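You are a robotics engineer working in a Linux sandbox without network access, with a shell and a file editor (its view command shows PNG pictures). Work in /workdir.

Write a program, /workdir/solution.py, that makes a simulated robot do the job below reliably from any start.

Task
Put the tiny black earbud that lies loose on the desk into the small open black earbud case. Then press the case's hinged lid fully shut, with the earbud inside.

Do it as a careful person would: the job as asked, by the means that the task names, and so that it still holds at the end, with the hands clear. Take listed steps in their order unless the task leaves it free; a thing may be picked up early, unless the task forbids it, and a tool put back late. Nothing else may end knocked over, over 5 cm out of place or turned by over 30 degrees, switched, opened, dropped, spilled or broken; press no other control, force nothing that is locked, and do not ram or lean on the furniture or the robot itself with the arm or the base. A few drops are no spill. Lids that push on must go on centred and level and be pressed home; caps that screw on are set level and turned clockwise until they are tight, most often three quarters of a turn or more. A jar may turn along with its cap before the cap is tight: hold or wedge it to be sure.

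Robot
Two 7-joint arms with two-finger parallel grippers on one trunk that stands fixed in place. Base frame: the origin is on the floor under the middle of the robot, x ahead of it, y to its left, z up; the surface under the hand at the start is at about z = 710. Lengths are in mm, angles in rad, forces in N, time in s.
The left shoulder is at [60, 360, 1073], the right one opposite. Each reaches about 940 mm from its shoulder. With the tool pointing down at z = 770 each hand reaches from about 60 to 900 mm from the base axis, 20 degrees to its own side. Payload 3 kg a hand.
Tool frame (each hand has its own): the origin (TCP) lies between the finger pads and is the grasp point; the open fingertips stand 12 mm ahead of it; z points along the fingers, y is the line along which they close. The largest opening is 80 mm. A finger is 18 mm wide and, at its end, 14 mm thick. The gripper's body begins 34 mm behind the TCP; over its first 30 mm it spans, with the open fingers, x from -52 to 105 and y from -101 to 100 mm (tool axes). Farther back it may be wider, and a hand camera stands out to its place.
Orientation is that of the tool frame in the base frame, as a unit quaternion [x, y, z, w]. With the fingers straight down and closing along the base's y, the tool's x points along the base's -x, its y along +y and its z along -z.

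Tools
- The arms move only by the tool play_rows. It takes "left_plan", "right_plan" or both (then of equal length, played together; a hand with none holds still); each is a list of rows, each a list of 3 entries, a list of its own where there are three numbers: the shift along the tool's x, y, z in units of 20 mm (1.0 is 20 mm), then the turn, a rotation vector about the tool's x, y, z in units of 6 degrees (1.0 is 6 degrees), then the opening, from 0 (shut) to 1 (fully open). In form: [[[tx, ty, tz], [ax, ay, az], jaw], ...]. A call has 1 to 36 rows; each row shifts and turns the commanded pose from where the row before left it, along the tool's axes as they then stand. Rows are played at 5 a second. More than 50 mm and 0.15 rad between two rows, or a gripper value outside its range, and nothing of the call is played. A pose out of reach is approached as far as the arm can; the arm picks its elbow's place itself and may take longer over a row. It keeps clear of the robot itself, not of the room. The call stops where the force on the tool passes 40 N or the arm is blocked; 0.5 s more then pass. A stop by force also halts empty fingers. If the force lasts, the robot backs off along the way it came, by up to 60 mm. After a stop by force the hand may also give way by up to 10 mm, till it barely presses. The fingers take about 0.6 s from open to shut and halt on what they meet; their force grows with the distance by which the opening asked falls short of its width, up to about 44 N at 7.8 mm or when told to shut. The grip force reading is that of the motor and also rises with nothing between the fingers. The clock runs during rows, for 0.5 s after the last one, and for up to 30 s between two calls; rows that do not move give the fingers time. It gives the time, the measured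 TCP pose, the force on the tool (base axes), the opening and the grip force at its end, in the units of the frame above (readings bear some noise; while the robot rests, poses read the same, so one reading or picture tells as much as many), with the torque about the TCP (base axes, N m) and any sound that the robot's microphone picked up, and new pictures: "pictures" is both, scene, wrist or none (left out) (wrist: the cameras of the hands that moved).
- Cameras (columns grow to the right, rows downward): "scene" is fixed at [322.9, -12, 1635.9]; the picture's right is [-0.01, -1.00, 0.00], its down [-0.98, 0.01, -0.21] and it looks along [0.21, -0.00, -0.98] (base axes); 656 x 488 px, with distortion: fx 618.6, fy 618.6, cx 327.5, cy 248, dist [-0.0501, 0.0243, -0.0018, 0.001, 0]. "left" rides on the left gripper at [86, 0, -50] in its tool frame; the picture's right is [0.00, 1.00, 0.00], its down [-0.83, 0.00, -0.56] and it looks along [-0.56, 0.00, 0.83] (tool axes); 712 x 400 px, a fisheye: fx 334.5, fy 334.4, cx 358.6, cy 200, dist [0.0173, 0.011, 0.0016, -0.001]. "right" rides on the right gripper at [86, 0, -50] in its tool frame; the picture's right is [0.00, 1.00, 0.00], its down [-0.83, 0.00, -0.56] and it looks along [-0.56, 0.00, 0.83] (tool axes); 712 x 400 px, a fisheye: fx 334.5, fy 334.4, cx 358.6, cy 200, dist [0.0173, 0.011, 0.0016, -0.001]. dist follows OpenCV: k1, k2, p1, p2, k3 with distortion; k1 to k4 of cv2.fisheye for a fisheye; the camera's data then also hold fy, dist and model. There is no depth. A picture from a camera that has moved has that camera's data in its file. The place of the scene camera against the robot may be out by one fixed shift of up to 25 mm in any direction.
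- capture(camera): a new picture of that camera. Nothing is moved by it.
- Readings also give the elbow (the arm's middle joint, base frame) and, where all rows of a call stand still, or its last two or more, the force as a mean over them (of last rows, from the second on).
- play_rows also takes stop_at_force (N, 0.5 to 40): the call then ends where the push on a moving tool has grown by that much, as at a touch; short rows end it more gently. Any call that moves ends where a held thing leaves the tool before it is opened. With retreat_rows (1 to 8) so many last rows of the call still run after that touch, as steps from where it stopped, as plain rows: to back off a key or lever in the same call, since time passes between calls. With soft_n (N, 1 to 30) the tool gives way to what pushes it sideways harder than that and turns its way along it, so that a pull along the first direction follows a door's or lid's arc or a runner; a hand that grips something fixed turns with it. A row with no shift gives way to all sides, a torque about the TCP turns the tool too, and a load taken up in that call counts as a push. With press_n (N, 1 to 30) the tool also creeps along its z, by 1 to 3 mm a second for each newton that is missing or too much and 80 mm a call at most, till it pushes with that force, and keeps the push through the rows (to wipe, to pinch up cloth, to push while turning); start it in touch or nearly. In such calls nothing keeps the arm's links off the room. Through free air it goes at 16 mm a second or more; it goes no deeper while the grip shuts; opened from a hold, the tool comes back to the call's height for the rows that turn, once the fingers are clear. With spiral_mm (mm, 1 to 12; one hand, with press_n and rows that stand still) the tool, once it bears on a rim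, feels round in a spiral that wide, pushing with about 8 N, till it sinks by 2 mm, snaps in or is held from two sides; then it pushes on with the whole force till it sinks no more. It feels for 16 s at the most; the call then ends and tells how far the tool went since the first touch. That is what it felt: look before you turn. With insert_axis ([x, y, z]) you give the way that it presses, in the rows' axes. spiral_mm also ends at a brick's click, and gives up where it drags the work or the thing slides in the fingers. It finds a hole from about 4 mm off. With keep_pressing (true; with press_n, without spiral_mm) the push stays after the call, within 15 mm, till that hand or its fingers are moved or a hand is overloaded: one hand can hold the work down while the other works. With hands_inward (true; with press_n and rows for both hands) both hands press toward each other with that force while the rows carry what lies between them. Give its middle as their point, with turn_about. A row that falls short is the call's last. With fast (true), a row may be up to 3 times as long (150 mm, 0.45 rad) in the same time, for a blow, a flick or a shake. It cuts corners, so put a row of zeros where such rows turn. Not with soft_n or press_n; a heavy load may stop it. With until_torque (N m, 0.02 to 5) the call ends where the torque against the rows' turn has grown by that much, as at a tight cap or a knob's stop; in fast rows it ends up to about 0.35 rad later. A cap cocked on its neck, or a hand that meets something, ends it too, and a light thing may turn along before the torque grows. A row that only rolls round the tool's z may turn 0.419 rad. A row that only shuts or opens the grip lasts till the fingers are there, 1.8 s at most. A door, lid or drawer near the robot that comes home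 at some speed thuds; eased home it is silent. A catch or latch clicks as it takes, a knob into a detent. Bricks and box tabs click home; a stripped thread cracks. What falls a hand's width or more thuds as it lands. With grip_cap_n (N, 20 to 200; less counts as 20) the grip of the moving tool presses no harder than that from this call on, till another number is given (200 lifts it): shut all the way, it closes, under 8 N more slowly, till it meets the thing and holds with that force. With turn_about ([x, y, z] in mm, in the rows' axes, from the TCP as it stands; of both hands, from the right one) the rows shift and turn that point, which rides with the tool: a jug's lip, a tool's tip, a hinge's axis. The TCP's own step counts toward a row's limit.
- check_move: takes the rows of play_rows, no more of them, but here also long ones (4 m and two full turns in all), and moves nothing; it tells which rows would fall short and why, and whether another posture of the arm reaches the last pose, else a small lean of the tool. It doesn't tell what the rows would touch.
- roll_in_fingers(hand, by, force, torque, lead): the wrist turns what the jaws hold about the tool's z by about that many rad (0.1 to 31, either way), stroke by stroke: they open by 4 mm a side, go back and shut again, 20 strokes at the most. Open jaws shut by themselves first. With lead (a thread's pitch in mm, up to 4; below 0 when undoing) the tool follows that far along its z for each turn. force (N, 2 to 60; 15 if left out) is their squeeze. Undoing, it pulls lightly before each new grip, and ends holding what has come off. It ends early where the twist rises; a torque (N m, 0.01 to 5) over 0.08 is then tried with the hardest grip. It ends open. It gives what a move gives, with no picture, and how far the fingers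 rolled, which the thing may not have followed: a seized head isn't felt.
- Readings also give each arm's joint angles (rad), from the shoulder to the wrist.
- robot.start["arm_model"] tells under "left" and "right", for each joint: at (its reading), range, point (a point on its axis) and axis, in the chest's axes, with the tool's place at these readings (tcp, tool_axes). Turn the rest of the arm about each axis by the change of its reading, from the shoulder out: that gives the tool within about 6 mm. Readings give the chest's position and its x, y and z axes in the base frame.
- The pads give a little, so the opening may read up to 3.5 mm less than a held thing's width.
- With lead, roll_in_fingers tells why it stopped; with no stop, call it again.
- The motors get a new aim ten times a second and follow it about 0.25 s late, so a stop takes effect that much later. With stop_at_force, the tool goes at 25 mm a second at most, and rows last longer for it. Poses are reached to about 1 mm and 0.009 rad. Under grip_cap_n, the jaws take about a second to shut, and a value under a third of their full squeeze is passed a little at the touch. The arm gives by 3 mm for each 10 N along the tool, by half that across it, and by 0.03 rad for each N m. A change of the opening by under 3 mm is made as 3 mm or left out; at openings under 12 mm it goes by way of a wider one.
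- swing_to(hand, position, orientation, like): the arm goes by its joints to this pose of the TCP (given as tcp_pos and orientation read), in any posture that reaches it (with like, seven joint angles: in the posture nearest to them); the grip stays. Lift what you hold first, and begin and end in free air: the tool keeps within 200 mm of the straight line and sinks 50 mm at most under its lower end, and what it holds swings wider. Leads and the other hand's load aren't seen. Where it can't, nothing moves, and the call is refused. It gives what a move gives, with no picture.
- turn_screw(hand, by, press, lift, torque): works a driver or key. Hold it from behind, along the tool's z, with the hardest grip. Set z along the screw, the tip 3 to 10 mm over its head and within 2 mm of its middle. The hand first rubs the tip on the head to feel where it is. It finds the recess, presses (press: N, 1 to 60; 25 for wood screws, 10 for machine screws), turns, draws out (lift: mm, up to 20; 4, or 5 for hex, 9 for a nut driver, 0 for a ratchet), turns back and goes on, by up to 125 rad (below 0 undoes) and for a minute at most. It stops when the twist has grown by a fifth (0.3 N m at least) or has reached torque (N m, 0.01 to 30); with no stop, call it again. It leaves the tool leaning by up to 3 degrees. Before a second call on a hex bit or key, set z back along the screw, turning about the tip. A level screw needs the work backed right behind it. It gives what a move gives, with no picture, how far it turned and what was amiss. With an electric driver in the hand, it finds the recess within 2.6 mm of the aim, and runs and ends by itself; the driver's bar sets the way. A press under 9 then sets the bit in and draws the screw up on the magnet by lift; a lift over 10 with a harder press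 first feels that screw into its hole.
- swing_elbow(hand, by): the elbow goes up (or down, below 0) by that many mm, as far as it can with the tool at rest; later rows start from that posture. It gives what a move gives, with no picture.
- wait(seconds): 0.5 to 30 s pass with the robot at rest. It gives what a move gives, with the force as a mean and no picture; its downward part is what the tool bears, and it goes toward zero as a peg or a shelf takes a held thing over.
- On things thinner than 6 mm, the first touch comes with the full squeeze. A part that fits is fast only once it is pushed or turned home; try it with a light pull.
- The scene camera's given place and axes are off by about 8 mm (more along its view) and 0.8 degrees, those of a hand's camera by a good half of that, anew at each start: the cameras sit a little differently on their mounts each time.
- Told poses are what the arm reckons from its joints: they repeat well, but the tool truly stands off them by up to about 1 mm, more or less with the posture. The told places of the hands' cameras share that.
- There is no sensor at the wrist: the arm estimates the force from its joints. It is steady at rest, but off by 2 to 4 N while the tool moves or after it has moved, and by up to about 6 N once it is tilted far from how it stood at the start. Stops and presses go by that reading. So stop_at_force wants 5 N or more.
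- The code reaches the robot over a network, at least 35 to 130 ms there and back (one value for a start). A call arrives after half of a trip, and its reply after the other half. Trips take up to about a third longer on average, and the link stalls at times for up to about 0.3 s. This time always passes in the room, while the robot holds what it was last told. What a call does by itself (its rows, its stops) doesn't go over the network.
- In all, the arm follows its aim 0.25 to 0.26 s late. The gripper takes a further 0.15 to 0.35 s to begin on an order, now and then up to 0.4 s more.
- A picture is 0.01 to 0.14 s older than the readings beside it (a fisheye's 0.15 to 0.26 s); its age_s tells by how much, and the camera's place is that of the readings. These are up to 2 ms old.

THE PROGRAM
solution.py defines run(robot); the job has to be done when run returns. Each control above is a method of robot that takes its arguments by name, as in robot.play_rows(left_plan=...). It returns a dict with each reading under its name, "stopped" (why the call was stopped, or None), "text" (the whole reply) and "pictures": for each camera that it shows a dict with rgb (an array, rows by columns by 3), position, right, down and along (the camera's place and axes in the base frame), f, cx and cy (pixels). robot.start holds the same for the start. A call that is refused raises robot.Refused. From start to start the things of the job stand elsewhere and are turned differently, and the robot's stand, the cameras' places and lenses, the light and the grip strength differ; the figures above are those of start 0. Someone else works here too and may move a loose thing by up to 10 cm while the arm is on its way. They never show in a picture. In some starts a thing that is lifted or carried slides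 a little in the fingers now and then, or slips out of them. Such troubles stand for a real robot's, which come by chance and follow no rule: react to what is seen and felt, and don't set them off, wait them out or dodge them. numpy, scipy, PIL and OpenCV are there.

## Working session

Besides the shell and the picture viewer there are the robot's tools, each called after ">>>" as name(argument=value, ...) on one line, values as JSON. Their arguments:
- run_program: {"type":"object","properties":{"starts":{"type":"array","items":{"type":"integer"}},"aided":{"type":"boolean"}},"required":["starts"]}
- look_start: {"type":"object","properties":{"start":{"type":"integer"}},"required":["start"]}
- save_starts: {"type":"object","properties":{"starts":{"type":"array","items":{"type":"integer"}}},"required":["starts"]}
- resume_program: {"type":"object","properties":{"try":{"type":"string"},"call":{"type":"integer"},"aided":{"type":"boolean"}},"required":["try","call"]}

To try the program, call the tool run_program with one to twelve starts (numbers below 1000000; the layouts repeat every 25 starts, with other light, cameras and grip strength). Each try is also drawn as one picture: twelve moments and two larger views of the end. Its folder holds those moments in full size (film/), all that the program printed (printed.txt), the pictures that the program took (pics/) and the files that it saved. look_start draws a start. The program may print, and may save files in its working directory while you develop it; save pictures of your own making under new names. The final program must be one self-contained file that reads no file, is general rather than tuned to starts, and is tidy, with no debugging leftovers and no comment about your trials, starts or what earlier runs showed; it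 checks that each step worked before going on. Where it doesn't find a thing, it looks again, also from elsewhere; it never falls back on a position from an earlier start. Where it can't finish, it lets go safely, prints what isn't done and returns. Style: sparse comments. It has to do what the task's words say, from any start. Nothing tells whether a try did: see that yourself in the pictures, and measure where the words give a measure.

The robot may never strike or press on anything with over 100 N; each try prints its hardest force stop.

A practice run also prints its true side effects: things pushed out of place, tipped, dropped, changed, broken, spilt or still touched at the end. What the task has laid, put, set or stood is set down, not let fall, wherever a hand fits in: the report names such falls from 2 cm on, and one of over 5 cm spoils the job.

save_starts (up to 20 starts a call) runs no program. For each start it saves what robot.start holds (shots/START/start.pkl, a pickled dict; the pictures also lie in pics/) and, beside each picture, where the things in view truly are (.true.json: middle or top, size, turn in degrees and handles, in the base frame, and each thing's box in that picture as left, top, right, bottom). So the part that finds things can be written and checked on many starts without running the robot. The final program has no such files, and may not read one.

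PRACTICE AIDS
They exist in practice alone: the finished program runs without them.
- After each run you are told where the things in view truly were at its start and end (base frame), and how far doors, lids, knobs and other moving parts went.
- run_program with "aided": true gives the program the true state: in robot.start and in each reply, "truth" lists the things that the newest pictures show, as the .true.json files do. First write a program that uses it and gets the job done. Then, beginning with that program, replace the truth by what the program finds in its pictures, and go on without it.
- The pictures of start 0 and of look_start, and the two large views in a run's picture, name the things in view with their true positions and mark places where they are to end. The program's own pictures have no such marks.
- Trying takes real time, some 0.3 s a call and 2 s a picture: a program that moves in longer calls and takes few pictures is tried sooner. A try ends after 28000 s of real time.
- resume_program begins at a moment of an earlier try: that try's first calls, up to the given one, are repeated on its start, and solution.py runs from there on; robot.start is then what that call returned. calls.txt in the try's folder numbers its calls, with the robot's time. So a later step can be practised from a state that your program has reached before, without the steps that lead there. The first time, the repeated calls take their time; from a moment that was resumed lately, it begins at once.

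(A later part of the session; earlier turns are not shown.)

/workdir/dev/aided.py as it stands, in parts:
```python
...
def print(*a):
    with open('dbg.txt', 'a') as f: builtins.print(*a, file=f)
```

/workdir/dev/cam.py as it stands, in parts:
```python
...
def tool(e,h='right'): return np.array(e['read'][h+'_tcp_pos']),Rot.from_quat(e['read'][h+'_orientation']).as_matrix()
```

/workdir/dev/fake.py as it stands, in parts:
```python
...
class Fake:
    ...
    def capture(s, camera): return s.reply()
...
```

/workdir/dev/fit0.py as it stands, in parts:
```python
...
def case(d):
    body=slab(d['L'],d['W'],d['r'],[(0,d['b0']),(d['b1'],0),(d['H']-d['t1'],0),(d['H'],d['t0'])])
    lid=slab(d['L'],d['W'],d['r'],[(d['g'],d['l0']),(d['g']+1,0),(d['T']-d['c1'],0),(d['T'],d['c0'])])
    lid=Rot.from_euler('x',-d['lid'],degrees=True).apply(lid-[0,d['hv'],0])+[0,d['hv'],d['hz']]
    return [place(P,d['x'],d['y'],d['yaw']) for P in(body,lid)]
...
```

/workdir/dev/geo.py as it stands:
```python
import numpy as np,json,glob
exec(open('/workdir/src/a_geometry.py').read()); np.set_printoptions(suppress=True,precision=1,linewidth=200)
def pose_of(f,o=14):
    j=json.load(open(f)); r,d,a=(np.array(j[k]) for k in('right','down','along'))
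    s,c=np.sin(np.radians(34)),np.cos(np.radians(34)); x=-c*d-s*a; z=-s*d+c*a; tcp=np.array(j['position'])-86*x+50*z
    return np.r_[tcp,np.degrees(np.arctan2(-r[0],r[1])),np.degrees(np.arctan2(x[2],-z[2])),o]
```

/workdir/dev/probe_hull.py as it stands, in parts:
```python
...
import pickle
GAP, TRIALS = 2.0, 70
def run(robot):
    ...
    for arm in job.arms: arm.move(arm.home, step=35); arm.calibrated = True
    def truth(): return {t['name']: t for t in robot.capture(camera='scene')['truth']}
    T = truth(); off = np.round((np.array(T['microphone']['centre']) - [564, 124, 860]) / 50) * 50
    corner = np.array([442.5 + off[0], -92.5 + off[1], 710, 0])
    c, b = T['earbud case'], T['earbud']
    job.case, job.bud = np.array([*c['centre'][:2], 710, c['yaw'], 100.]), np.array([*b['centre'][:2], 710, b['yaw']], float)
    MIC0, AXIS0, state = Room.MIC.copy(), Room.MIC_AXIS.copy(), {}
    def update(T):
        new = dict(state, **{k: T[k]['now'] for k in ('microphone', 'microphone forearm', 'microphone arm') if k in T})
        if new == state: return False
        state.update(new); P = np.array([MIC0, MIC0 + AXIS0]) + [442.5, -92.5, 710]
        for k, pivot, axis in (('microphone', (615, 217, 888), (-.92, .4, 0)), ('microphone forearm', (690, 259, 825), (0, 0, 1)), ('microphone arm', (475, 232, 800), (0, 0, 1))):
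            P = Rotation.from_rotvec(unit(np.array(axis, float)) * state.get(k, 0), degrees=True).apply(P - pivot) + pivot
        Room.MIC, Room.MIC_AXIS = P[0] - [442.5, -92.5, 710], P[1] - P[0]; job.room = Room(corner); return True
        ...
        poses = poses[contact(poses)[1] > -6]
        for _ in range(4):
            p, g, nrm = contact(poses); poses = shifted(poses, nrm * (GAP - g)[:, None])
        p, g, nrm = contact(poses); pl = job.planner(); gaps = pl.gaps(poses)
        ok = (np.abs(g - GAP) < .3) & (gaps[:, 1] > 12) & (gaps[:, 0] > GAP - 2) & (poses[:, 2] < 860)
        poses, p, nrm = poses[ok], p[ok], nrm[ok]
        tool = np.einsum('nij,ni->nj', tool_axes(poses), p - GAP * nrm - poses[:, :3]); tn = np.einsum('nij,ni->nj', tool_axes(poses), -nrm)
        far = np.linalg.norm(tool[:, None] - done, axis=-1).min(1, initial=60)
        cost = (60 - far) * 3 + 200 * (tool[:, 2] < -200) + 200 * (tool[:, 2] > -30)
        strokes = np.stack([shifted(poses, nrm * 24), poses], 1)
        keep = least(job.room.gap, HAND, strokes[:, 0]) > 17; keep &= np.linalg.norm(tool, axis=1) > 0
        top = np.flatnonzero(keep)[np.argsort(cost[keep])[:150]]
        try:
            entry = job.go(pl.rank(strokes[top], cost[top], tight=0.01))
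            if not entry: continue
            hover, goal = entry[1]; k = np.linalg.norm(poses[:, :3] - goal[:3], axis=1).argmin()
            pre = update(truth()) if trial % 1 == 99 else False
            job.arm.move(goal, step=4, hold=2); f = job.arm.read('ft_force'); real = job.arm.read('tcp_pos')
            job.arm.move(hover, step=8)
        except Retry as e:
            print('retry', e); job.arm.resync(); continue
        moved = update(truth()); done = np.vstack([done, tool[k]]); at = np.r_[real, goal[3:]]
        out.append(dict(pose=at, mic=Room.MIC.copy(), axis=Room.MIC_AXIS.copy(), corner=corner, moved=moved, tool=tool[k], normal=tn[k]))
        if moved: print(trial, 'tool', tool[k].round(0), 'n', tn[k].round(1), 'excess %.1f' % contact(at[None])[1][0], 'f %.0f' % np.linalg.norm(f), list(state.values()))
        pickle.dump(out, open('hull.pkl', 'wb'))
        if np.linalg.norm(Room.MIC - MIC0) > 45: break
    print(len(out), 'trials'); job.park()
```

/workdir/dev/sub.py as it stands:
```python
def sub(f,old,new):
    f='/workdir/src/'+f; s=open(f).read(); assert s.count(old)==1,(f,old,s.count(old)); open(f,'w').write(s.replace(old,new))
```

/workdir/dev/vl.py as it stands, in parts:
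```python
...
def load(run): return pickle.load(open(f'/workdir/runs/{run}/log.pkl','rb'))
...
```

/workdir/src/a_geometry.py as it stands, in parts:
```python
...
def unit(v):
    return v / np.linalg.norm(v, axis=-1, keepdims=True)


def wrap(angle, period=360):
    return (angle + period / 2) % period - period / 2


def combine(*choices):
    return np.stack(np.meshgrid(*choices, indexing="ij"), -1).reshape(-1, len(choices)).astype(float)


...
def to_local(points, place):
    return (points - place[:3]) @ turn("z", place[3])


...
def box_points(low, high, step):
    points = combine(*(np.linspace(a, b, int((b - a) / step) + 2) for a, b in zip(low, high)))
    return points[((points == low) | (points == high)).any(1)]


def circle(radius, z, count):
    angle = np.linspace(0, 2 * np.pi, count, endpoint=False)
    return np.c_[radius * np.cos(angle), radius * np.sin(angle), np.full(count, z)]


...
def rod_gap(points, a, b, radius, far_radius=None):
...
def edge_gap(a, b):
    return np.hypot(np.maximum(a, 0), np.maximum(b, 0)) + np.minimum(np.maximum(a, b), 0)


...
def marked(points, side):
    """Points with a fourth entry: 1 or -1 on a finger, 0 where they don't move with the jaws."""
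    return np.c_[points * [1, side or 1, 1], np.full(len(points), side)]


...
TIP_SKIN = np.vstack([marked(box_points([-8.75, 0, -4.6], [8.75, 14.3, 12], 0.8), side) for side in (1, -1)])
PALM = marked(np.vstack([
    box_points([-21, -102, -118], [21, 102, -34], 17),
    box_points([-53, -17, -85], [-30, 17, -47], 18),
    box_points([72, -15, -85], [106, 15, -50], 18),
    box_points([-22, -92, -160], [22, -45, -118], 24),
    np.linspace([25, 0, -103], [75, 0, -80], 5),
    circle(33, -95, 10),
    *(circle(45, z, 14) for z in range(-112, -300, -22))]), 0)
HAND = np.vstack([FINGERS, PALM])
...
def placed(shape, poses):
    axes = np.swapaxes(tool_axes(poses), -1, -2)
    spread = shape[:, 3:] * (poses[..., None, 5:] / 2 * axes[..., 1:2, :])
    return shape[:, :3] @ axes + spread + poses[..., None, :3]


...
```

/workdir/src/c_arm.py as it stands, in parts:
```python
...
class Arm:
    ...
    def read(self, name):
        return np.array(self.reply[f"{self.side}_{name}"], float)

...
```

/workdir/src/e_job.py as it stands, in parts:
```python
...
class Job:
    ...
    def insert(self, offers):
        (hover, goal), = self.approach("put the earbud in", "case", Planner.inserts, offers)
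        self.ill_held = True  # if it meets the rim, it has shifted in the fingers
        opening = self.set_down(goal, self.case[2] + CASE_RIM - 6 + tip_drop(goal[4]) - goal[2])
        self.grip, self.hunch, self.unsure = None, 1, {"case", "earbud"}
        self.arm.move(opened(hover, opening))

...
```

>>> run_program(starts=[24], aided=true)

```text
start 24: the program crashed; ended at 5 s after 3 calls; force stops 0; side effects: none; picture: runs/034_start24/film.png
truly, at the start (base frame, mm): earbud middle [576.0, -40.0, 716.0], turned -55.0 degrees; earbud case middle [505.0, -117.0, 720.0], turned -12.0 degrees; earbud case lid middle [511.0, -90.0, 747.0], turned to 100.0 degrees (shut 0.0, open 100.0); microphone forearm middle [656.0, 190.0, 884.0], turned to -0.0 degrees (shut -40.0, open 60.0); microphone mute button middle [571.0, 90.0, 893.0], slid to -0.0 (shut 0.0, open 2.0); microphone middle [564.0, 74.0, 860.0], turned to -0.0 degrees (shut -10.0, open 45.0); microphone arm middle [585.0, 196.0, 813.0], turned to 0.0 degrees (shut -50.0, open 15.0); left ctrl key middle [556.0, -346.0, 729.0], slid to -0.0 (shut 0.0, open 3.0); sys key middle [556.0, -370.0, 729.0], slid to -0.0 (shut 0.0, open 3.0); steel tumbler middle [761.0, -44.0, 796.0], turned -90.0 degrees; left shift key middle [575.0, -355.0, 730.0], slid to -0.0 (shut 0.0, open 3.0); left alt key middle [556.0, -393.0, 729.0], slid to -0.0 (shut 0.0, open 3.0); caps key middle [594.0, -351.0, 731.0], slid to -0.0 (shut 0.0, open 3.0); z key middle [575.0, -386.0, 730.0], slid to -0.0 (shut 0.0, open 3.0); headset middle [650.0, 335.0, 801.0], turned -90.0 degrees; a key middle [594.0, -377.0, 731.0], slid to -0.0 (shut 0.0, open 3.0)
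truly, at the end (base frame, mm): earbud middle [576.0, -40.0, 716.0], turned -55.0 degrees; earbud case middle [505.0, -117.0, 720.0], turned -12.0 degrees; earbud case lid middle [511.0, -90.0, 747.0], turned to 100.0 degrees (shut 0.0, open 100.0); aluminium wrist rest middle [493.0, -490.0, 722.0], turned -90.0 degrees; space key middle [556.0, -465.0, 729.0], slid to -0.0 (shut 0.0, open 3.0); left alt key middle [556.0, -393.0, 729.0], slid to -0.0 (shut 0.0, open 3.0); sys key middle [556.0, -370.0, 729.0], slid to -0.0 (shut 0.0, open 3.0); v key middle [575.0, -443.0, 730.0], slid to -0.0 (shut 0.0, open 3.0); c key middle [575.0, -424.0, 730.0], slid to -0.0 (shut 0.0, open 3.0); b key middle [575.0, -462.0, 730.0], slid to -0.0 (shut 0.0, open 3.0); x key middle [575.0, -405.0, 730.0], slid to -0.0 (shut 0.0, open 3.0); n key middle [575.0, -481.0, 730.0], slid to -0.0 (shut 0.0, open 3.0); right alt key middle [556.0, -534.0, 729.0], slid to -0.0 (shut 0.0, open 3.0); left ctrl key middle [556.0, -346.0, 729.0], slid to -0.0 (shut 0.0, open 3.0); z key middle [575.0, -386.0, 730.0], slid to -0.0 (shut 0.0, open 3.0); m key middle [575.0, -500.0, 730.0], slid to -0.0 (shut 0.0, open 3.0)
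truly, parts that move: earbud case lid turns from 0 (shut) to 100 (open) degrees: 100 at the start, 100 to 100 on the way, 100 at the end; microphone forearm turns from -40 (shut) to 60 (open) degrees: -0 at the start, -0 to -0 on the way, -0 at the end; microphone mute button slides from 0 (shut) to 2 (open) mm: -0 at the start, -0 to -0 on the way, -0 at the end; microphone turns from -10 (shut) to 45 (open) degrees: -0 at the start, -0 to -0 on the way, -0 at the end; microphone arm turns from -50 (shut) to 15 (open) degrees: 0 at the start, 0 to 0 on the way, 0 at the end; left ctrl key slides from 0 (shut) to 3 (open) mm: -0 at the start, -0 to -0 on the way, -0 at the end; sys key slides from 0 (shut) to 3 (open) mm: -0 at the start, -0 to -0 on the way, -0 at the end; left shift key slides from 0 (shut) to 3 (open) mm: -0 at the start, -0 to -0 on the way, -0 at the end
Traceback (most recent call last):
  File "solution.py", line 1487, in run
    T = truth(); off = np.round((np.array(T['microphone']['centre']) - [564, 124, 860]) / 50) * 50
                                          ~^^^^^^^^^^^^^^
KeyError: 'microphone'
```

```bash
cd /workdir; python - <<'E'
s=open('dev/probe_hull.py').read()
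s=s.replace("""    def truth(): return {t['name']: t for t in robot.capture(camera='scene')['truth']}
    T = truth(); off""","""    def truth():
        T = {}
        for cam in ('left', 'scene', 'right'):
            T.update({t['name']: t for t in robot.capture(camera=cam)['truth']})
            if all(k in T for k in ('microphone', 'microphone forearm', 'microphone arm')): break
        else: print('missing', [k for k in T if 'micro' in k])
        return T
    T = {t['name']: t for t in robot.start['truth']}; off""").replace("            pre = update(truth()) if trial % 1 == 99 else False\n","")
open('dev/probe_hull.py','w').write(s)
E
cat src/a_geometry.py src/b_vision.py src/c_arm.py src/d_plan.py src/e_job.py dev/probe_hull.py > solution.py
```

```text
(no output)
```

>>> run_program(starts=[24], aided=true)

```text
start 24: the program ran to its end; ended at 455 s after 199 calls; force stops 0; side effects: microphone was changed; picture: runs/035_start24/film.png
truly, at the start (base frame, mm): earbud middle [576.0, -40.0, 716.0], turned -55.0 degrees; earbud case middle [505.0, -117.0, 720.0], turned -12.0 degrees; earbud case lid middle [511.0, -90.0, 747.0], turned to 100.0 degrees (shut 0.0, open 100.0); microphone forearm middle [656.0, 190.0, 884.0], turned to -0.0 degrees (shut -40.0, open 60.0); microphone mute button middle [571.0, 90.0, 893.0], slid to -0.0 (shut 0.0, open 2.0); microphone middle [564.0, 74.0, 860.0], turned to -0.0 degrees (shut -10.0, open 45.0); microphone arm middle [585.0, 196.0, 813.0], turned to 0.0 degrees (shut -50.0, open 15.0); left ctrl key middle [556.0, -346.0, 729.0], slid to -0.0 (shut 0.0, open 3.0); sys key middle [556.0, -370.0, 729.0], slid to -0.0 (shut 0.0, open 3.0); steel tumbler middle [761.0,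 -44.0, 796.0], turned -90.0 degrees; left shift key middle [575.0, -355.0, 730.0], slid to -0.0 (shut 0.0, open 3.0); left alt key middle [556.0, -393.0, 729.0], slid to -0.0 (shut 0.0, open 3.0); caps key middle [594.0, -351.0, 731.0], slid to -0.0 (shut 0.0, open 3.0); z key middle [575.0, -386.0, 730.0], slid to -0.0 (shut 0.0, open 3.0); headset middle [650.0, 335.0, 801.0], turned -90.0 degrees; a key middle [594.0, -377.0, 731.0], slid to -0.0 (shut 0.0, open 3.0)
truly, at the end (base frame, mm): earbud middle [576.0, -40.0, 716.0], turned -55.0 degrees; earbud case middle [507.0, -124.0, 720.0], turned 0.0 degrees; earbud case lid middle [507.0, -97.0, 747.0], turned to 99.5 degrees (shut 0.0, open 100.0); aluminium wrist rest middle [493.0, -490.0, 722.0], turned -90.0 degrees; microphone forearm middle [648.0, 236.0, 884.0], turned to 0.2 degrees (shut -40.0, open 60.0); space key middle [556.0, -465.0, 729.0], slid to -0.0 (shut 0.0, open 3.0); left alt key middle [556.0, -393.0, 729.0], slid to -0.0 (shut 0.0, open 3.0); microphone arm middle [578.0, 224.0, 813.0], turned to 15.0 degrees (shut -50.0, open 15.0); sys key middle [556.0, -370.0, 729.0], slid to -0.0 (shut 0.0, open 3.0); v key middle [575.0, -443.0, 730.0], slid to -0.0 (shut 0.0, open 3.0); c key middle [575.0, -424.0, 730.0], slid to -0.0 (shut 0.0, open 3.0); b key middle [575.0, -462.0, 730.0], slid to -0.0 (shut 0.0, open 3.0); x key middle [575.0, -405.0, 730.0], slid to -0.0 (shut 0.0, open 3.0); n key middle [575.0, -481.0, 730.0], slid to -0.0 (shut 0.0, open 3.0); left ctrl key middle [556.0, -346.0, 729.0], slid to -0.0 (shut 0.0, open 3.0); z key middle [575.0, -386.0, 730.0], slid to -0.0 (shut 0.0, open 3.0)
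truly, parts that move: earbud case lid turns from 0 (shut) to 100 (open) degrees: 100 at the start, 99.5 to 100 on the way, 99.5 at the end; microphone forearm turns from -40 (shut) to 60 (open) degrees: -0 at the start, -0.7 to 0.3 on the way, 0.2 at the end; microphone mute button slides from 0 (shut) to 2 (open) mm: -0 at the start, -0 to -0 on the way, -0 at the end; microphone turns from -10 (shut) to 45 (open) degrees: -0 at the start, -10 to -0 on the way, -10 at the end; microphone arm turns from -50 (shut) to 15 (open) degrees: 0 at the start, 0 to 15 on the way, 15 at the end; left ctrl key slides from 0 (shut) to 3 (open) mm: -0 at the start, -0 to -0 on the way, -0 at the end; sys key slides from 0 (shut) to 3 (open) mm: -0 at the start, -0 to -0 on the way, -0 at the end; left shift key slides from 0 (shut) to 3 (open) mm: -0 at the start, -0 to -0 on the way, -0 at the end
missing ['microphone', 'microphone mute button']
missing ['microphone', 'microphone mute button', 'microphone arm']
missing ['microphone', 'microphone mute button']
5 tool [  42.  -21. -112.] n [ 0.7 -0.7  0. ] excess 6.3 f 2 [-0.4, 0.0, 1.6]
7 tool [ 22.  39. -32.] n [ 0.6 -0.   0.8] excess 0.9 f 2 [-0.5, -0.0, 1.7]
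9 tool [  30.   36. -112.] n [0.7 0.6 0.2] excess 3.9 f 2 [-0.7, 0.0, 2.0]
13 tool [ -24.  -67. -118.] n [-0.8  0.5 -0.2] excess 15.8 f 2 [-1.0, 0.0, 6.8]
missing ['microphone', 'microphone mute button']
14 tool [ -42.  -21. -155.] n [-0.8 -0.5  0.3] excess 3.6 f 1 [-1.9, 0.0, 6.8]
missing ['microphone', 'microphone mute button', 'microphone arm']
15 tool [ -21. -104.  -84.] n [-0.2 -1.  -0. ] excess 3.6 f 2 [-1.9, 0.0, 7.4]
16 tool [ 23. -55. -68.] n [ 1.  -0.3 -0. ] excess 2.1 f 2 [-2.2, 0.3, 7.5]
missing ['microphone', 'microphone mute button', 'microphone arm']
missing ['microphone', 'microphone mute button']
19 tool [-54.  19. -47.] n [-0.6  0.8  0. ] excess 6.3 f 3 [-2.2, -0.7, 9.4]
20 tool [ 22. -23. -32.] n [0.6 0.  0.8] excess 4.1 f 4 [-2.3, -0.5, 10.1]
missing ['microphone', 'microphone mute button', 'microphone arm']
missing ['microphone', 'microphone mute button', 'microphone arm']
25 tool [  30.  -36. -156.] n [ 0.8 -0.6  0.1] excess 13.4 f 2 [-5.6, -0.5, 12.6]
missing ['microphone', 'microphone mute button']
29 tool [ 22. -71. -32.] n [0.5 0.  0.9] excess 0.9 f 2 [-5.7, -0.5, 12.6]
30 tool [-23. -40. -67.] n [-0.9 -0.3  0.2] excess 2.1 f 2 [-5.7, -0.4, 12.9]
33 tool [-23.  55. -68.] n [-1.   0.2  0. ] excess 2.5 f 2 [-5.7, -0.3, 13.1]
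missing ['microphone', 'microphone mute button']
34 tool [  23.  -71. -101.] n [ 1.   0.  -0.1] excess 8.5 f 2 [-9.3, -0.3, 13.1]
35 tool [  23.   71. -100.] n [0.9 0.3 0.4] excess 2.8 f 2 [-9.3, 0.2, 15.0]
missing ['microphone', 'microphone mute button', 'microphone arm']
missing ['microphone', 'microphone mute button']
missing ['microphone', 'microphone mute button', 'microphone arm']
40 tool [-23. -71. -84.] n [-1.   0.   0.3] excess 4.5 f 10 [-10.0, 0.2, 15.0]
41 trials
```

```bash
cd /workdir; cat > dev/hullfit.py <<'E'
exec(open('/workdir/dev/geo.py').read())
import pickle,sys
D=[d for f in sorted(glob.glob('/workdir/runs/*/hull.pkl')) for d in pickle.load(open(f,'rb'))]
def gaps(shape,d):
    p=to_local(placed(shape,d['pose'][None])[0],d['corner']); m,a=d['mic'],d['axis']
    g=np.minimum(rod_gap(p,m+75*a,m+63*a,21,28),rod_gap(p,m+63*a,m-65*a,28)); return g.min(),shape[g.argmin(),:3]
def hull(points,step=3):
    h=spatial.ConvexHull(points); out=[]
    for a,b,c in points[h.simplices]:
        n=int(max(np.linalg.norm(b-a),np.linalg.norm(c-a))/step)+2; u,v=combine(np.linspace(0,1,n),np.linspace(0,1,n)).T; k=u+v<=1.001
        out.append(a+u[k,None]*(b-a)+v[k,None]*(c-a))
    return np.unique(np.vstack(out).round(0),axis=0)
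def show(shapes):
    for i,d in enumerate(D):
        r=[gaps(marked(s,0) if s.shape[1]==3 else s,d) for s in shapes]
        if d['moved'] or min(g for g,_ in r)<-1: print(i,'M' if d['moved'] else '-',' | '.join('%5.1f %s'%(g,p.round(0).astype(int)) for g,p in r))
E
python - <<'E'
exec(open('dev/hullfit.py').read())
link7=hull(np.vstack([circle(44,-111,32),circle(44,-156,32),combine((-27,27),[-89],(-111,-156))]))
palm=hull(np.vstack([combine((-21,21),(-102,102),(-34,-98)),circle(32,-100,24),circle(32,-90,24),combine((-21,21),[-85],[-125])]))
rest=np.vstack([box_points([-53,-17,-85],[-30,17,-47],4),box_points([72,-15,-85],[106,15,-50],4),np.linspace([25,0,-103],[75,0,-80],15),*(circle(44,z,40) for z in range(-156,-300,-6))])
show([HAND,np.vstack([link7,palm,rest])])
E
```

```text
5 M   6.3 [  41  -20 -112] |   1.4 [  38  -36 -112]
7 M   0.9 [ 21  39 -34] |   0.9 [ 21  39 -34]
9 M   3.9 [  28   35 -112] |   4.6 [  28   34 -111]
13 M  15.8 [ -22  -68 -118] |   4.2 [ -35  -51 -119]
14 M   3.6 [ -41  -20 -156] |   1.5 [ -40  -26 -156]
15 M   3.6 [ -21 -102  -84] |   3.6 [ -21 -102  -85]
16 M   2.1 [ 21 -55 -68] |  -3.1 [ 26 -55 -63]
18 -   2.2 [ -41   20 -112] |  -2.9 [ -35   27 -125]
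19 M   6.3 [-53  17 -47] |   6.3 [-53  17 -47]
20 M   4.1 [ 21 -24 -34] |   3.6 [ 21 -17 -34]
25 M  13.4 [  22  -68 -160] |  -0.5 [  35  -51 -152]
28 -   1.0 [ 21  55 -68] |  -3.7 [ 26  58 -67]
29 M   0.9 [ 21 -71 -34] |   0.9 [ 21 -70 -34]
30 M   2.1 [-21 -39 -68] |  -4.8 [-28 -41 -68]
33 M   2.5 [-21  55 -68] |  -3.2 [-26  55 -68]
34 M   8.5 [  21  -86 -101] |  -0.3 [  31  -71 -111]
35 M   2.8 [  21   86 -101] |   1.8 [ 24  76 -99]
40 M   4.5 [-21 -71 -84] |   0.6 [-25 -67 -84]
```

```bash
cd /workdir; python - <<'E'
import sys; sys.path.insert(0,'dev')
from sub import sub
sub('a_geometry.py','''PALM = marked(np.vstack([
    box_points([-21, -102, -118], [21, 102, -34], 17),
    box_points([-53, -17, -85], [-30, 17, -47], 18),
    box_points([72, -15, -85], [106, 15, -50], 18),
    box_points([-22, -92, -160], [22, -45, -118], 24),
''','''WRIST_BULGE = np.array([(x * (1 + (y + 26) / 210), y, z) for x, y, z in box_points([-42, -91, -158], [42, -26, -110], 22)])
PALM = marked(np.vstack([
    box_points([-22, -103, -118], [22, 102, -34], 17),
    box_points([-53, -17, -85], [-30, 17, -47], 18),
    box_points([72, -15, -85], [106, 15, -50], 18),
    WRIST_BULGE,
''')
sub('a_geometry.py','*(circle(45, z, 14) for z in range(-112, -300, -22))','*(circle(46, z, 14) for z in range(-110, -300, -22))')
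s=open('dev/probe_hull.py').read()
s=s.replace("        else: print('missing', [k for k in T if 'micro' in k])\n","").replace("if all(k in T for k in ('microphone', 'microphone forearm', 'microphone arm')): break","if all(k in T for k in ('microphone', 'microphone arm')): break")
s=s.replace("GAP, TRIALS = 2.0, 70","GAP, TRIALS = 2.0, 90").replace("200 * (tool[:, 2] < -200) + 200 * (tool[:, 2] > -30)","200 * (tool[:, 2] < -230) + 200 * (tool[:, 2] > -30) - 45 * (np.abs(tool[:, 0]) > 30) * (tool[:, 2] > -108)")
s=s.replace("        moved = update(truth());","        T = truth(); c = T.get('earbud case')\n        if c and np.linalg.norm(c['centre'][:2] - job.case[:2]) + abs(wrap(c['yaw'] - job.case[3])) > 1.5: print('CASE', trial, goal.round(0), c['centre'], c['yaw']); job.case[:4] = [*c['centre'][:2], 710, c['yaw']]\n        moved = update(T);")
open('dev/probe_hull.py','w').write(s)
E
python - <<'E'
exec(open('dev/hullfit.py').read())
print(len(HAND)); print(*['%d%s%.1f'%(i,'M' if d['moved'] else '-',gaps(HAND,d)[0]) for i,d in enumerate(D) if d['moved']])
E
cat src/a_geometry.py src/b_vision.py src/c_arm.py src/d_plan.py src/e_job.py dev/probe_hull.py > solution.py
```

```text
837
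5M2.0 7M0.3 9M3.0 13M4.2 14M0.6 15M2.6 16M0.8 19M6.3 20M3.4 25M-0.2 29M0.3 30M1.0 33M1.4 34M-1.1 35M1.8 40M3.5
```

>>> run_program(starts=[49], aided=true)

```text
start 49: the program ran to its end; ended at 972 s after 385 calls; force stops 0; side effects: none; picture: runs/036_start49/film.png
truly, at the start (base frame, mm): earbud middle [576.0, -40.0, 716.0], turned -55.0 degrees; earbud case middle [505.0, -117.0, 720.0], turned -12.0 degrees; earbud case lid middle [511.0, -90.0, 747.0], turned to 100.0 degrees (shut 0.0, open 100.0); microphone mute button middle [571.0, 90.0, 893.0], slid to -0.0 (shut 0.0, open 2.0); microphone middle [564.0, 74.0, 860.0], turned to -0.0 degrees (shut -10.0, open 45.0); left alt key middle [556.0, -393.0, 729.0], slid to -0.0 (shut 0.0, open 3.0); c key middle [575.0, -424.0, 730.0], slid to -0.0 (shut 0.0, open 3.0); x key middle [575.0, -405.0, 730.0], slid to -0.0 (shut 0.0, open 3.0); v key middle [575.0, -443.0, 730.0], slid to -0.0 (shut 0.0, open 3.0); space key middle [556.0, -465.0, 729.0], slid to -0.0 (shut 0.0, open 3.0); z key middle [575.0, -386.0, 730.0], slid to -0.0 (shut 0.0, open 3.0); sys key middle [556.0, -370.0, 729.0], slid to -0.0 (shut 0.0, open 3.0); d key middle [594.0, -415.0, 731.0], slid to -0.0 (shut 0.0, open 3.0); b key middle [575.0, -462.0, 730.0], slid to -0.0 (shut 0.0, open 3.0); f key middle [594.0, -434.0, 731.0], slid to -0.0 (shut 0.0, open 3.0); s key middle [594.0, -396.0, 731.0], slid to -0.0 (shut 0.0, open 3.0)
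truly, at the end (base frame, mm): earbud middle [576.0, -40.0, 716.0], turned -55.0 degrees; earbud case middle [497.0, -145.0, 724.0], turned -6.0 degrees; earbud case lid middle [499.0, -116.0, 747.0], turned to 91.4 degrees (shut 0.0, open 100.0); aluminium wrist rest middle [493.0, -490.0, 722.0], turned -90.0 degrees; space key middle [556.0, -465.0, 729.0], slid to -0.0 (shut 0.0, open 3.0); microphone forearm middle [650.0, 223.0, 884.0], turned to -2.9 degrees (shut -40.0, open 60.0); left alt key middle [556.0, -394.0, 729.0], slid to -0.0 (shut 0.0, open 3.0); sys key middle [556.0, -370.0, 729.0], slid to -0.0 (shut 0.0, open 3.0); v key middle [575.0, -443.0, 730.0], slid to -0.0 (shut 0.0, open 3.0); c key middle [575.0, -424.0, 730.0], slid to -0.0 (shut 0.0, open 3.0); b key middle [575.0, -462.0, 730.0], slid to -0.0 (shut 0.0, open 3.0); microphone arm middle [581.0, 215.0, 813.0], turned to 10.3 degrees (shut -50.0, open 15.0); x key middle [575.0, -405.0, 730.0], slid to -0.0 (shut 0.0, open 3.0); n key middle [575.0, -481.0, 730.0], slid to -0.0 (shut 0.0, open 3.0); right alt key middle [556.0, -534.0, 729.0], slid to -0.0 (shut 0.0, open 3.0); left ctrl key middle [556.0, -346.0, 729.0], slid to -0.0 (shut 0.0, open 3.0)
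truly, parts that move: earbud case lid turns from 0 (shut) to 100 (open) degrees: 100 at the start, 91.4 to 100 on the way, 91.4 at the end; microphone mute button slides from 0 (shut) to 2 (open) mm: -0 at the start, -0 to -0 on the way, -0 at the end; microphone turns from -10 (shut) to 45 (open) degrees: -0 at the start, -7.4 to -0 on the way, -7.4 at the end; left alt key slides from 0 (shut) to 3 (open) mm: -0 at the start, -0 to -0 on the way, -0 at the end; c key slides from 0 (shut) to 3 (open) mm: -0 at the start, -0 to -0 on the way, -0 at the end; x key slides from 0 (shut) to 3 (open) mm: -0 at the start, -0 to -0 on the way, -0 at the end; v key slides from 0 (shut) to 3 (open) mm: -0 at the start, -0 to -0 on the way, -0 at the end; space key slides from 0 (shut) to 3 (open) mm: -0 at the start, -0 to -0 on the way, -0 at the end
 [-0.5  0.9 -0.3] excess 5.0 f 4 [-0.1, -0.6, 1.4]
10 tool [  31.   37. -110.] n [ 0.9  0.3 -0. ] excess 4.4 f 1 [-0.3, -0.5, 2.8]
12 tool [ 24. -56. -68.] n [ 1.  -0.  -0.1] excess 2.5 f 2 [-0.3, -0.4, 3.2]
13 tool [  35.  -69. -126.] n [1.  0.3 0. ] excess 2.7 f 1 [-0.7, -0.1, 3.6]
CASE 15 [545. -99. 756. -20.   4.  40.] [499.0, -117.0, 720.0] -8.0
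CASE 21 [473. -21. 757. 190.  23.  40.] [500.0, -119.0, 720.0] -8.0
23 tool [-24. -72. -67.] n [-1.  -0.1  0.2] excess 5.0 f 4 [-1.6, -0.3, 3.7]
26 tool [-53.  17. -45.] n [-0.2 -0.2  1. ] excess 5.8 f 3 [-2.5, -0.6, 4.2]
30 tool [  44.  -27. -142.] n [ 0.9 -0.5  0.2] excess 3.7 f 3 [-3.1, -0.6, 4.3]
33 tool [  24.   71. -100.] n [0.9 0.2 0.4] excess 3.3 f 4 [-3.8, -0.7, 5.2]
34 tool [-55.  -0. -60.] n [-1.  -0.1 -0.1] excess 2.7 f 1 [-3.9, -0.7, 5.5]
CASE 35 [594. -75. 746. -75. -13.  40.] [500.0, -143.0, 726.0] -8.0
CASE 36 [608. -82. 799.  19.  -5.  40.] [500.0, -146.0, 724.0] -7.0
36 tool [  6. 104. -34.] n [-0.6  0.8 -0.2] excess 2.3 f 3 [-4.0, -0.7, 5.5]
37 tool [  30.   37. -153.] n [0.8 0.5 0.3] excess 4.8 f 2 [-4.4, -1.7, 6.7]
38 tool [-22. 104. -84.] n [-0.1  0.9  0.4] excess 1.5 f 2 [-4.4, -1.7, 6.8]
44 tool [  -7. -105.  -68.] n [ 0.4 -0.9 -0.1] excess 1.1 f 1 [-4.4, -1.7, 6.9]
46 tool [ 24.  55. -68.] n [ 0.9  0.3 -0.1] excess 0.8 f 1 [-4.5, -1.7, 6.9]
48 tool [108.  15. -67.] n [1. 0. 0.] excess 2.0 f 3 [-4.6, -1.8, 7.1]
59 tool [ 23.  39. -33.] n [ 0.7 -0.1  0.7] excess 3.4 f 1 [-4.7, -1.5, 7.5]
61 tool [108.  -0. -67.] n [ 1.  -0.1  0.2] excess 5.5 f 4 [-4.9, -1.5, 8.6]
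64 tool [  48.    0. -132.] n [1.  0.1 0.1] excess 2.0 f 1 [-5.1, -1.5, 8.7]
CASE 67 [522. -77. 755. 250.   4.  40.] [497.0, -145.0, 724.0] -6.0
69 tool [-55. -18. -59.] n [-0.8 -0.6  0.2] excess 1.9 f 2 [-5.2, -1.3, 8.7]
70 tool [ -35.  -69. -109.] n [-0.9 -0.   0.5] excess 1.4 f 3 [-5.3, -1.4, 8.8]
75 tool [ -44.  -27. -110.] n [-1.  -0.3 -0.1] excess 1.4 f 1 [-5.5, -1.4, 8.8]
76 tool [   7. -104.  -33.] n [-0.1 -0.7  0.7] excess 1.7 f 3 [-5.5, -1.6, 8.8]
79 tool [ -48.   -0. -153.] n [-0.8 -0.1  0.5] excess 3.6 f 2 [-6.2, -1.5, 8.9]
82 tool [-24. -56. -84.] n [-1.  -0.1  0.1] excess 6.3 f 2 [-6.4, -1.6, 10.2]
83 tool [-24. -88. -51.] n [-0.9 -0.4 -0. ] excess 1.9 f 1 [-6.5, -2.2, 10.2]
85 tool [-42.   0. -45.] n [-0.5  0.2  0.9] excess 2.3 f 2 [-6.5, -2.2, 10.3]
86 tool [  6. 103. -67.] n [-0.7  0.7  0.2] excess 3.2 f 2 [-6.6, -2.2, 10.3]
89 tool [-24. -87. -84.] n [-1.  -0.   0.2] excess 2.7 f 2 [-7.4, -2.2, 10.3]
90 trials
```

```bash
cd /workdir; python - <<'E'
exec(open('dev/hullfit.py').read())
def dense(lo,hi): return box_points(lo,hi,3)
B=np.array([(x*(1+(y+26)/210),y,z) for x,y,z in dense([-42,-91,-158],[42,-26,-110])])
DENSE=marked(np.vstack([dense([-22,-103,-118],[22,102,-34]),dense([-53,-17,-85],[-30,17,-47]),dense([72,-15,-85],[106,15,-50]),B,np.linspace([25,0,-103],[75,0,-80],15),circle(33,-95,40),*(circle(46,z,60) for z in range(-110,-300,-4))]),0)
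rows=[]
for d in D:
    p=to_local(placed(DENSE,d['pose'][None])[0],d['corner']); m,a=d['mic'],unit(d['axis'])
    t=(p-m)@a; r=np.linalg.norm(p-m-t[:,None]*a,axis=1); k=(r<50)&(t>-70)&(t<100); rows.append((t[k],r[k],d['moved'],DENSE[k,:3],(p-m)[k]))
def score(R,L,c,out=False):
    g=np.array([np.min(edge_gap(r-R+c,t-L+c)-c,initial=20) for t,r,*_ in rows]); M=np.array([x[2] for x in rows])
    if out: return g,M
    return np.sum(np.minimum(np.abs(g[M]),3))+np.sum(np.minimum(np.maximum(-g[~M],0),3))
best=sorted((score(R,L,c),R,L,c) for R in np.arange(27,32,.5) for L in np.arange(73,82,1.) for c in (0,3,6,10,14))
print([tuple(round(float(v),1) for v in b) for b in best[:5]])
g,M=score(*best[0][1:],True); print('moved',np.sort(g[M])); print('still',np.sort(g[~M])[:14])
for (t,r,mv,T,P),gi in zip(rows,g):
    if mv and gi>2.5: i=np.argmin(edge_gap(r-28,t-75)); print('%.1f t %.0f r %.0f'%(gi,t[i],r[i]),T[i],P[i])
E
```

```text
[(72.7, 27.0, 76.0, 10.0), (76.6, 27.0, 78.0, 14.0), (76.9, 27.0, 74.0, 6.0), (77.1, 27.5, 75.0, 10.0), (77.4, 27.5, 77.0, 14.0)]
moved [-2.6 -2.2 -2.1 -2.  -1.9 -1.6 -1.5 -1.5 -1.4 -1.3 -0.7 -0.6 -0.3 -0.2 -0.2 -0.   0.   0.1  0.3  0.4  0.5  0.5  0.5  0.7  0.8  0.9  1.   1.1  1.1  1.1  1.3  1.4  1.6  1.7  1.7  1.9  1.9  1.9  1.9
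  2.8  3.   3.7  4.4  5.   6. ]
still [-5.2 -1.3 -0.9 -0.8 -0.6 -0.6 -0.6 -0.5 -0.5 -0.5 -0.5 -0.2 -0.1 -0.1]
6.0 t 79 r 30 [-53.   17.  -55.8] [-27.3 -79.3   6.7]
3.0 t 74 r 27 [-22.  -64.4 -89. ] [-17.3 -77.3  -5.1]
3.7 t 75 r 27 [-53.   11.3 -47. ] [-14.8 -78.4   3. ]
4.4 t 76 r 29 [106.   -9.5 -64.6] [-46.3 -65.4 -12.8]
5.0 t 78 r 29 [-22.  -52.5 -83.2] [-46.5 -64.  -24.6]
2.8 t 75 r 27 [-22.   12.9 -34. ] [-43.6 -65.5 -14.9]
```

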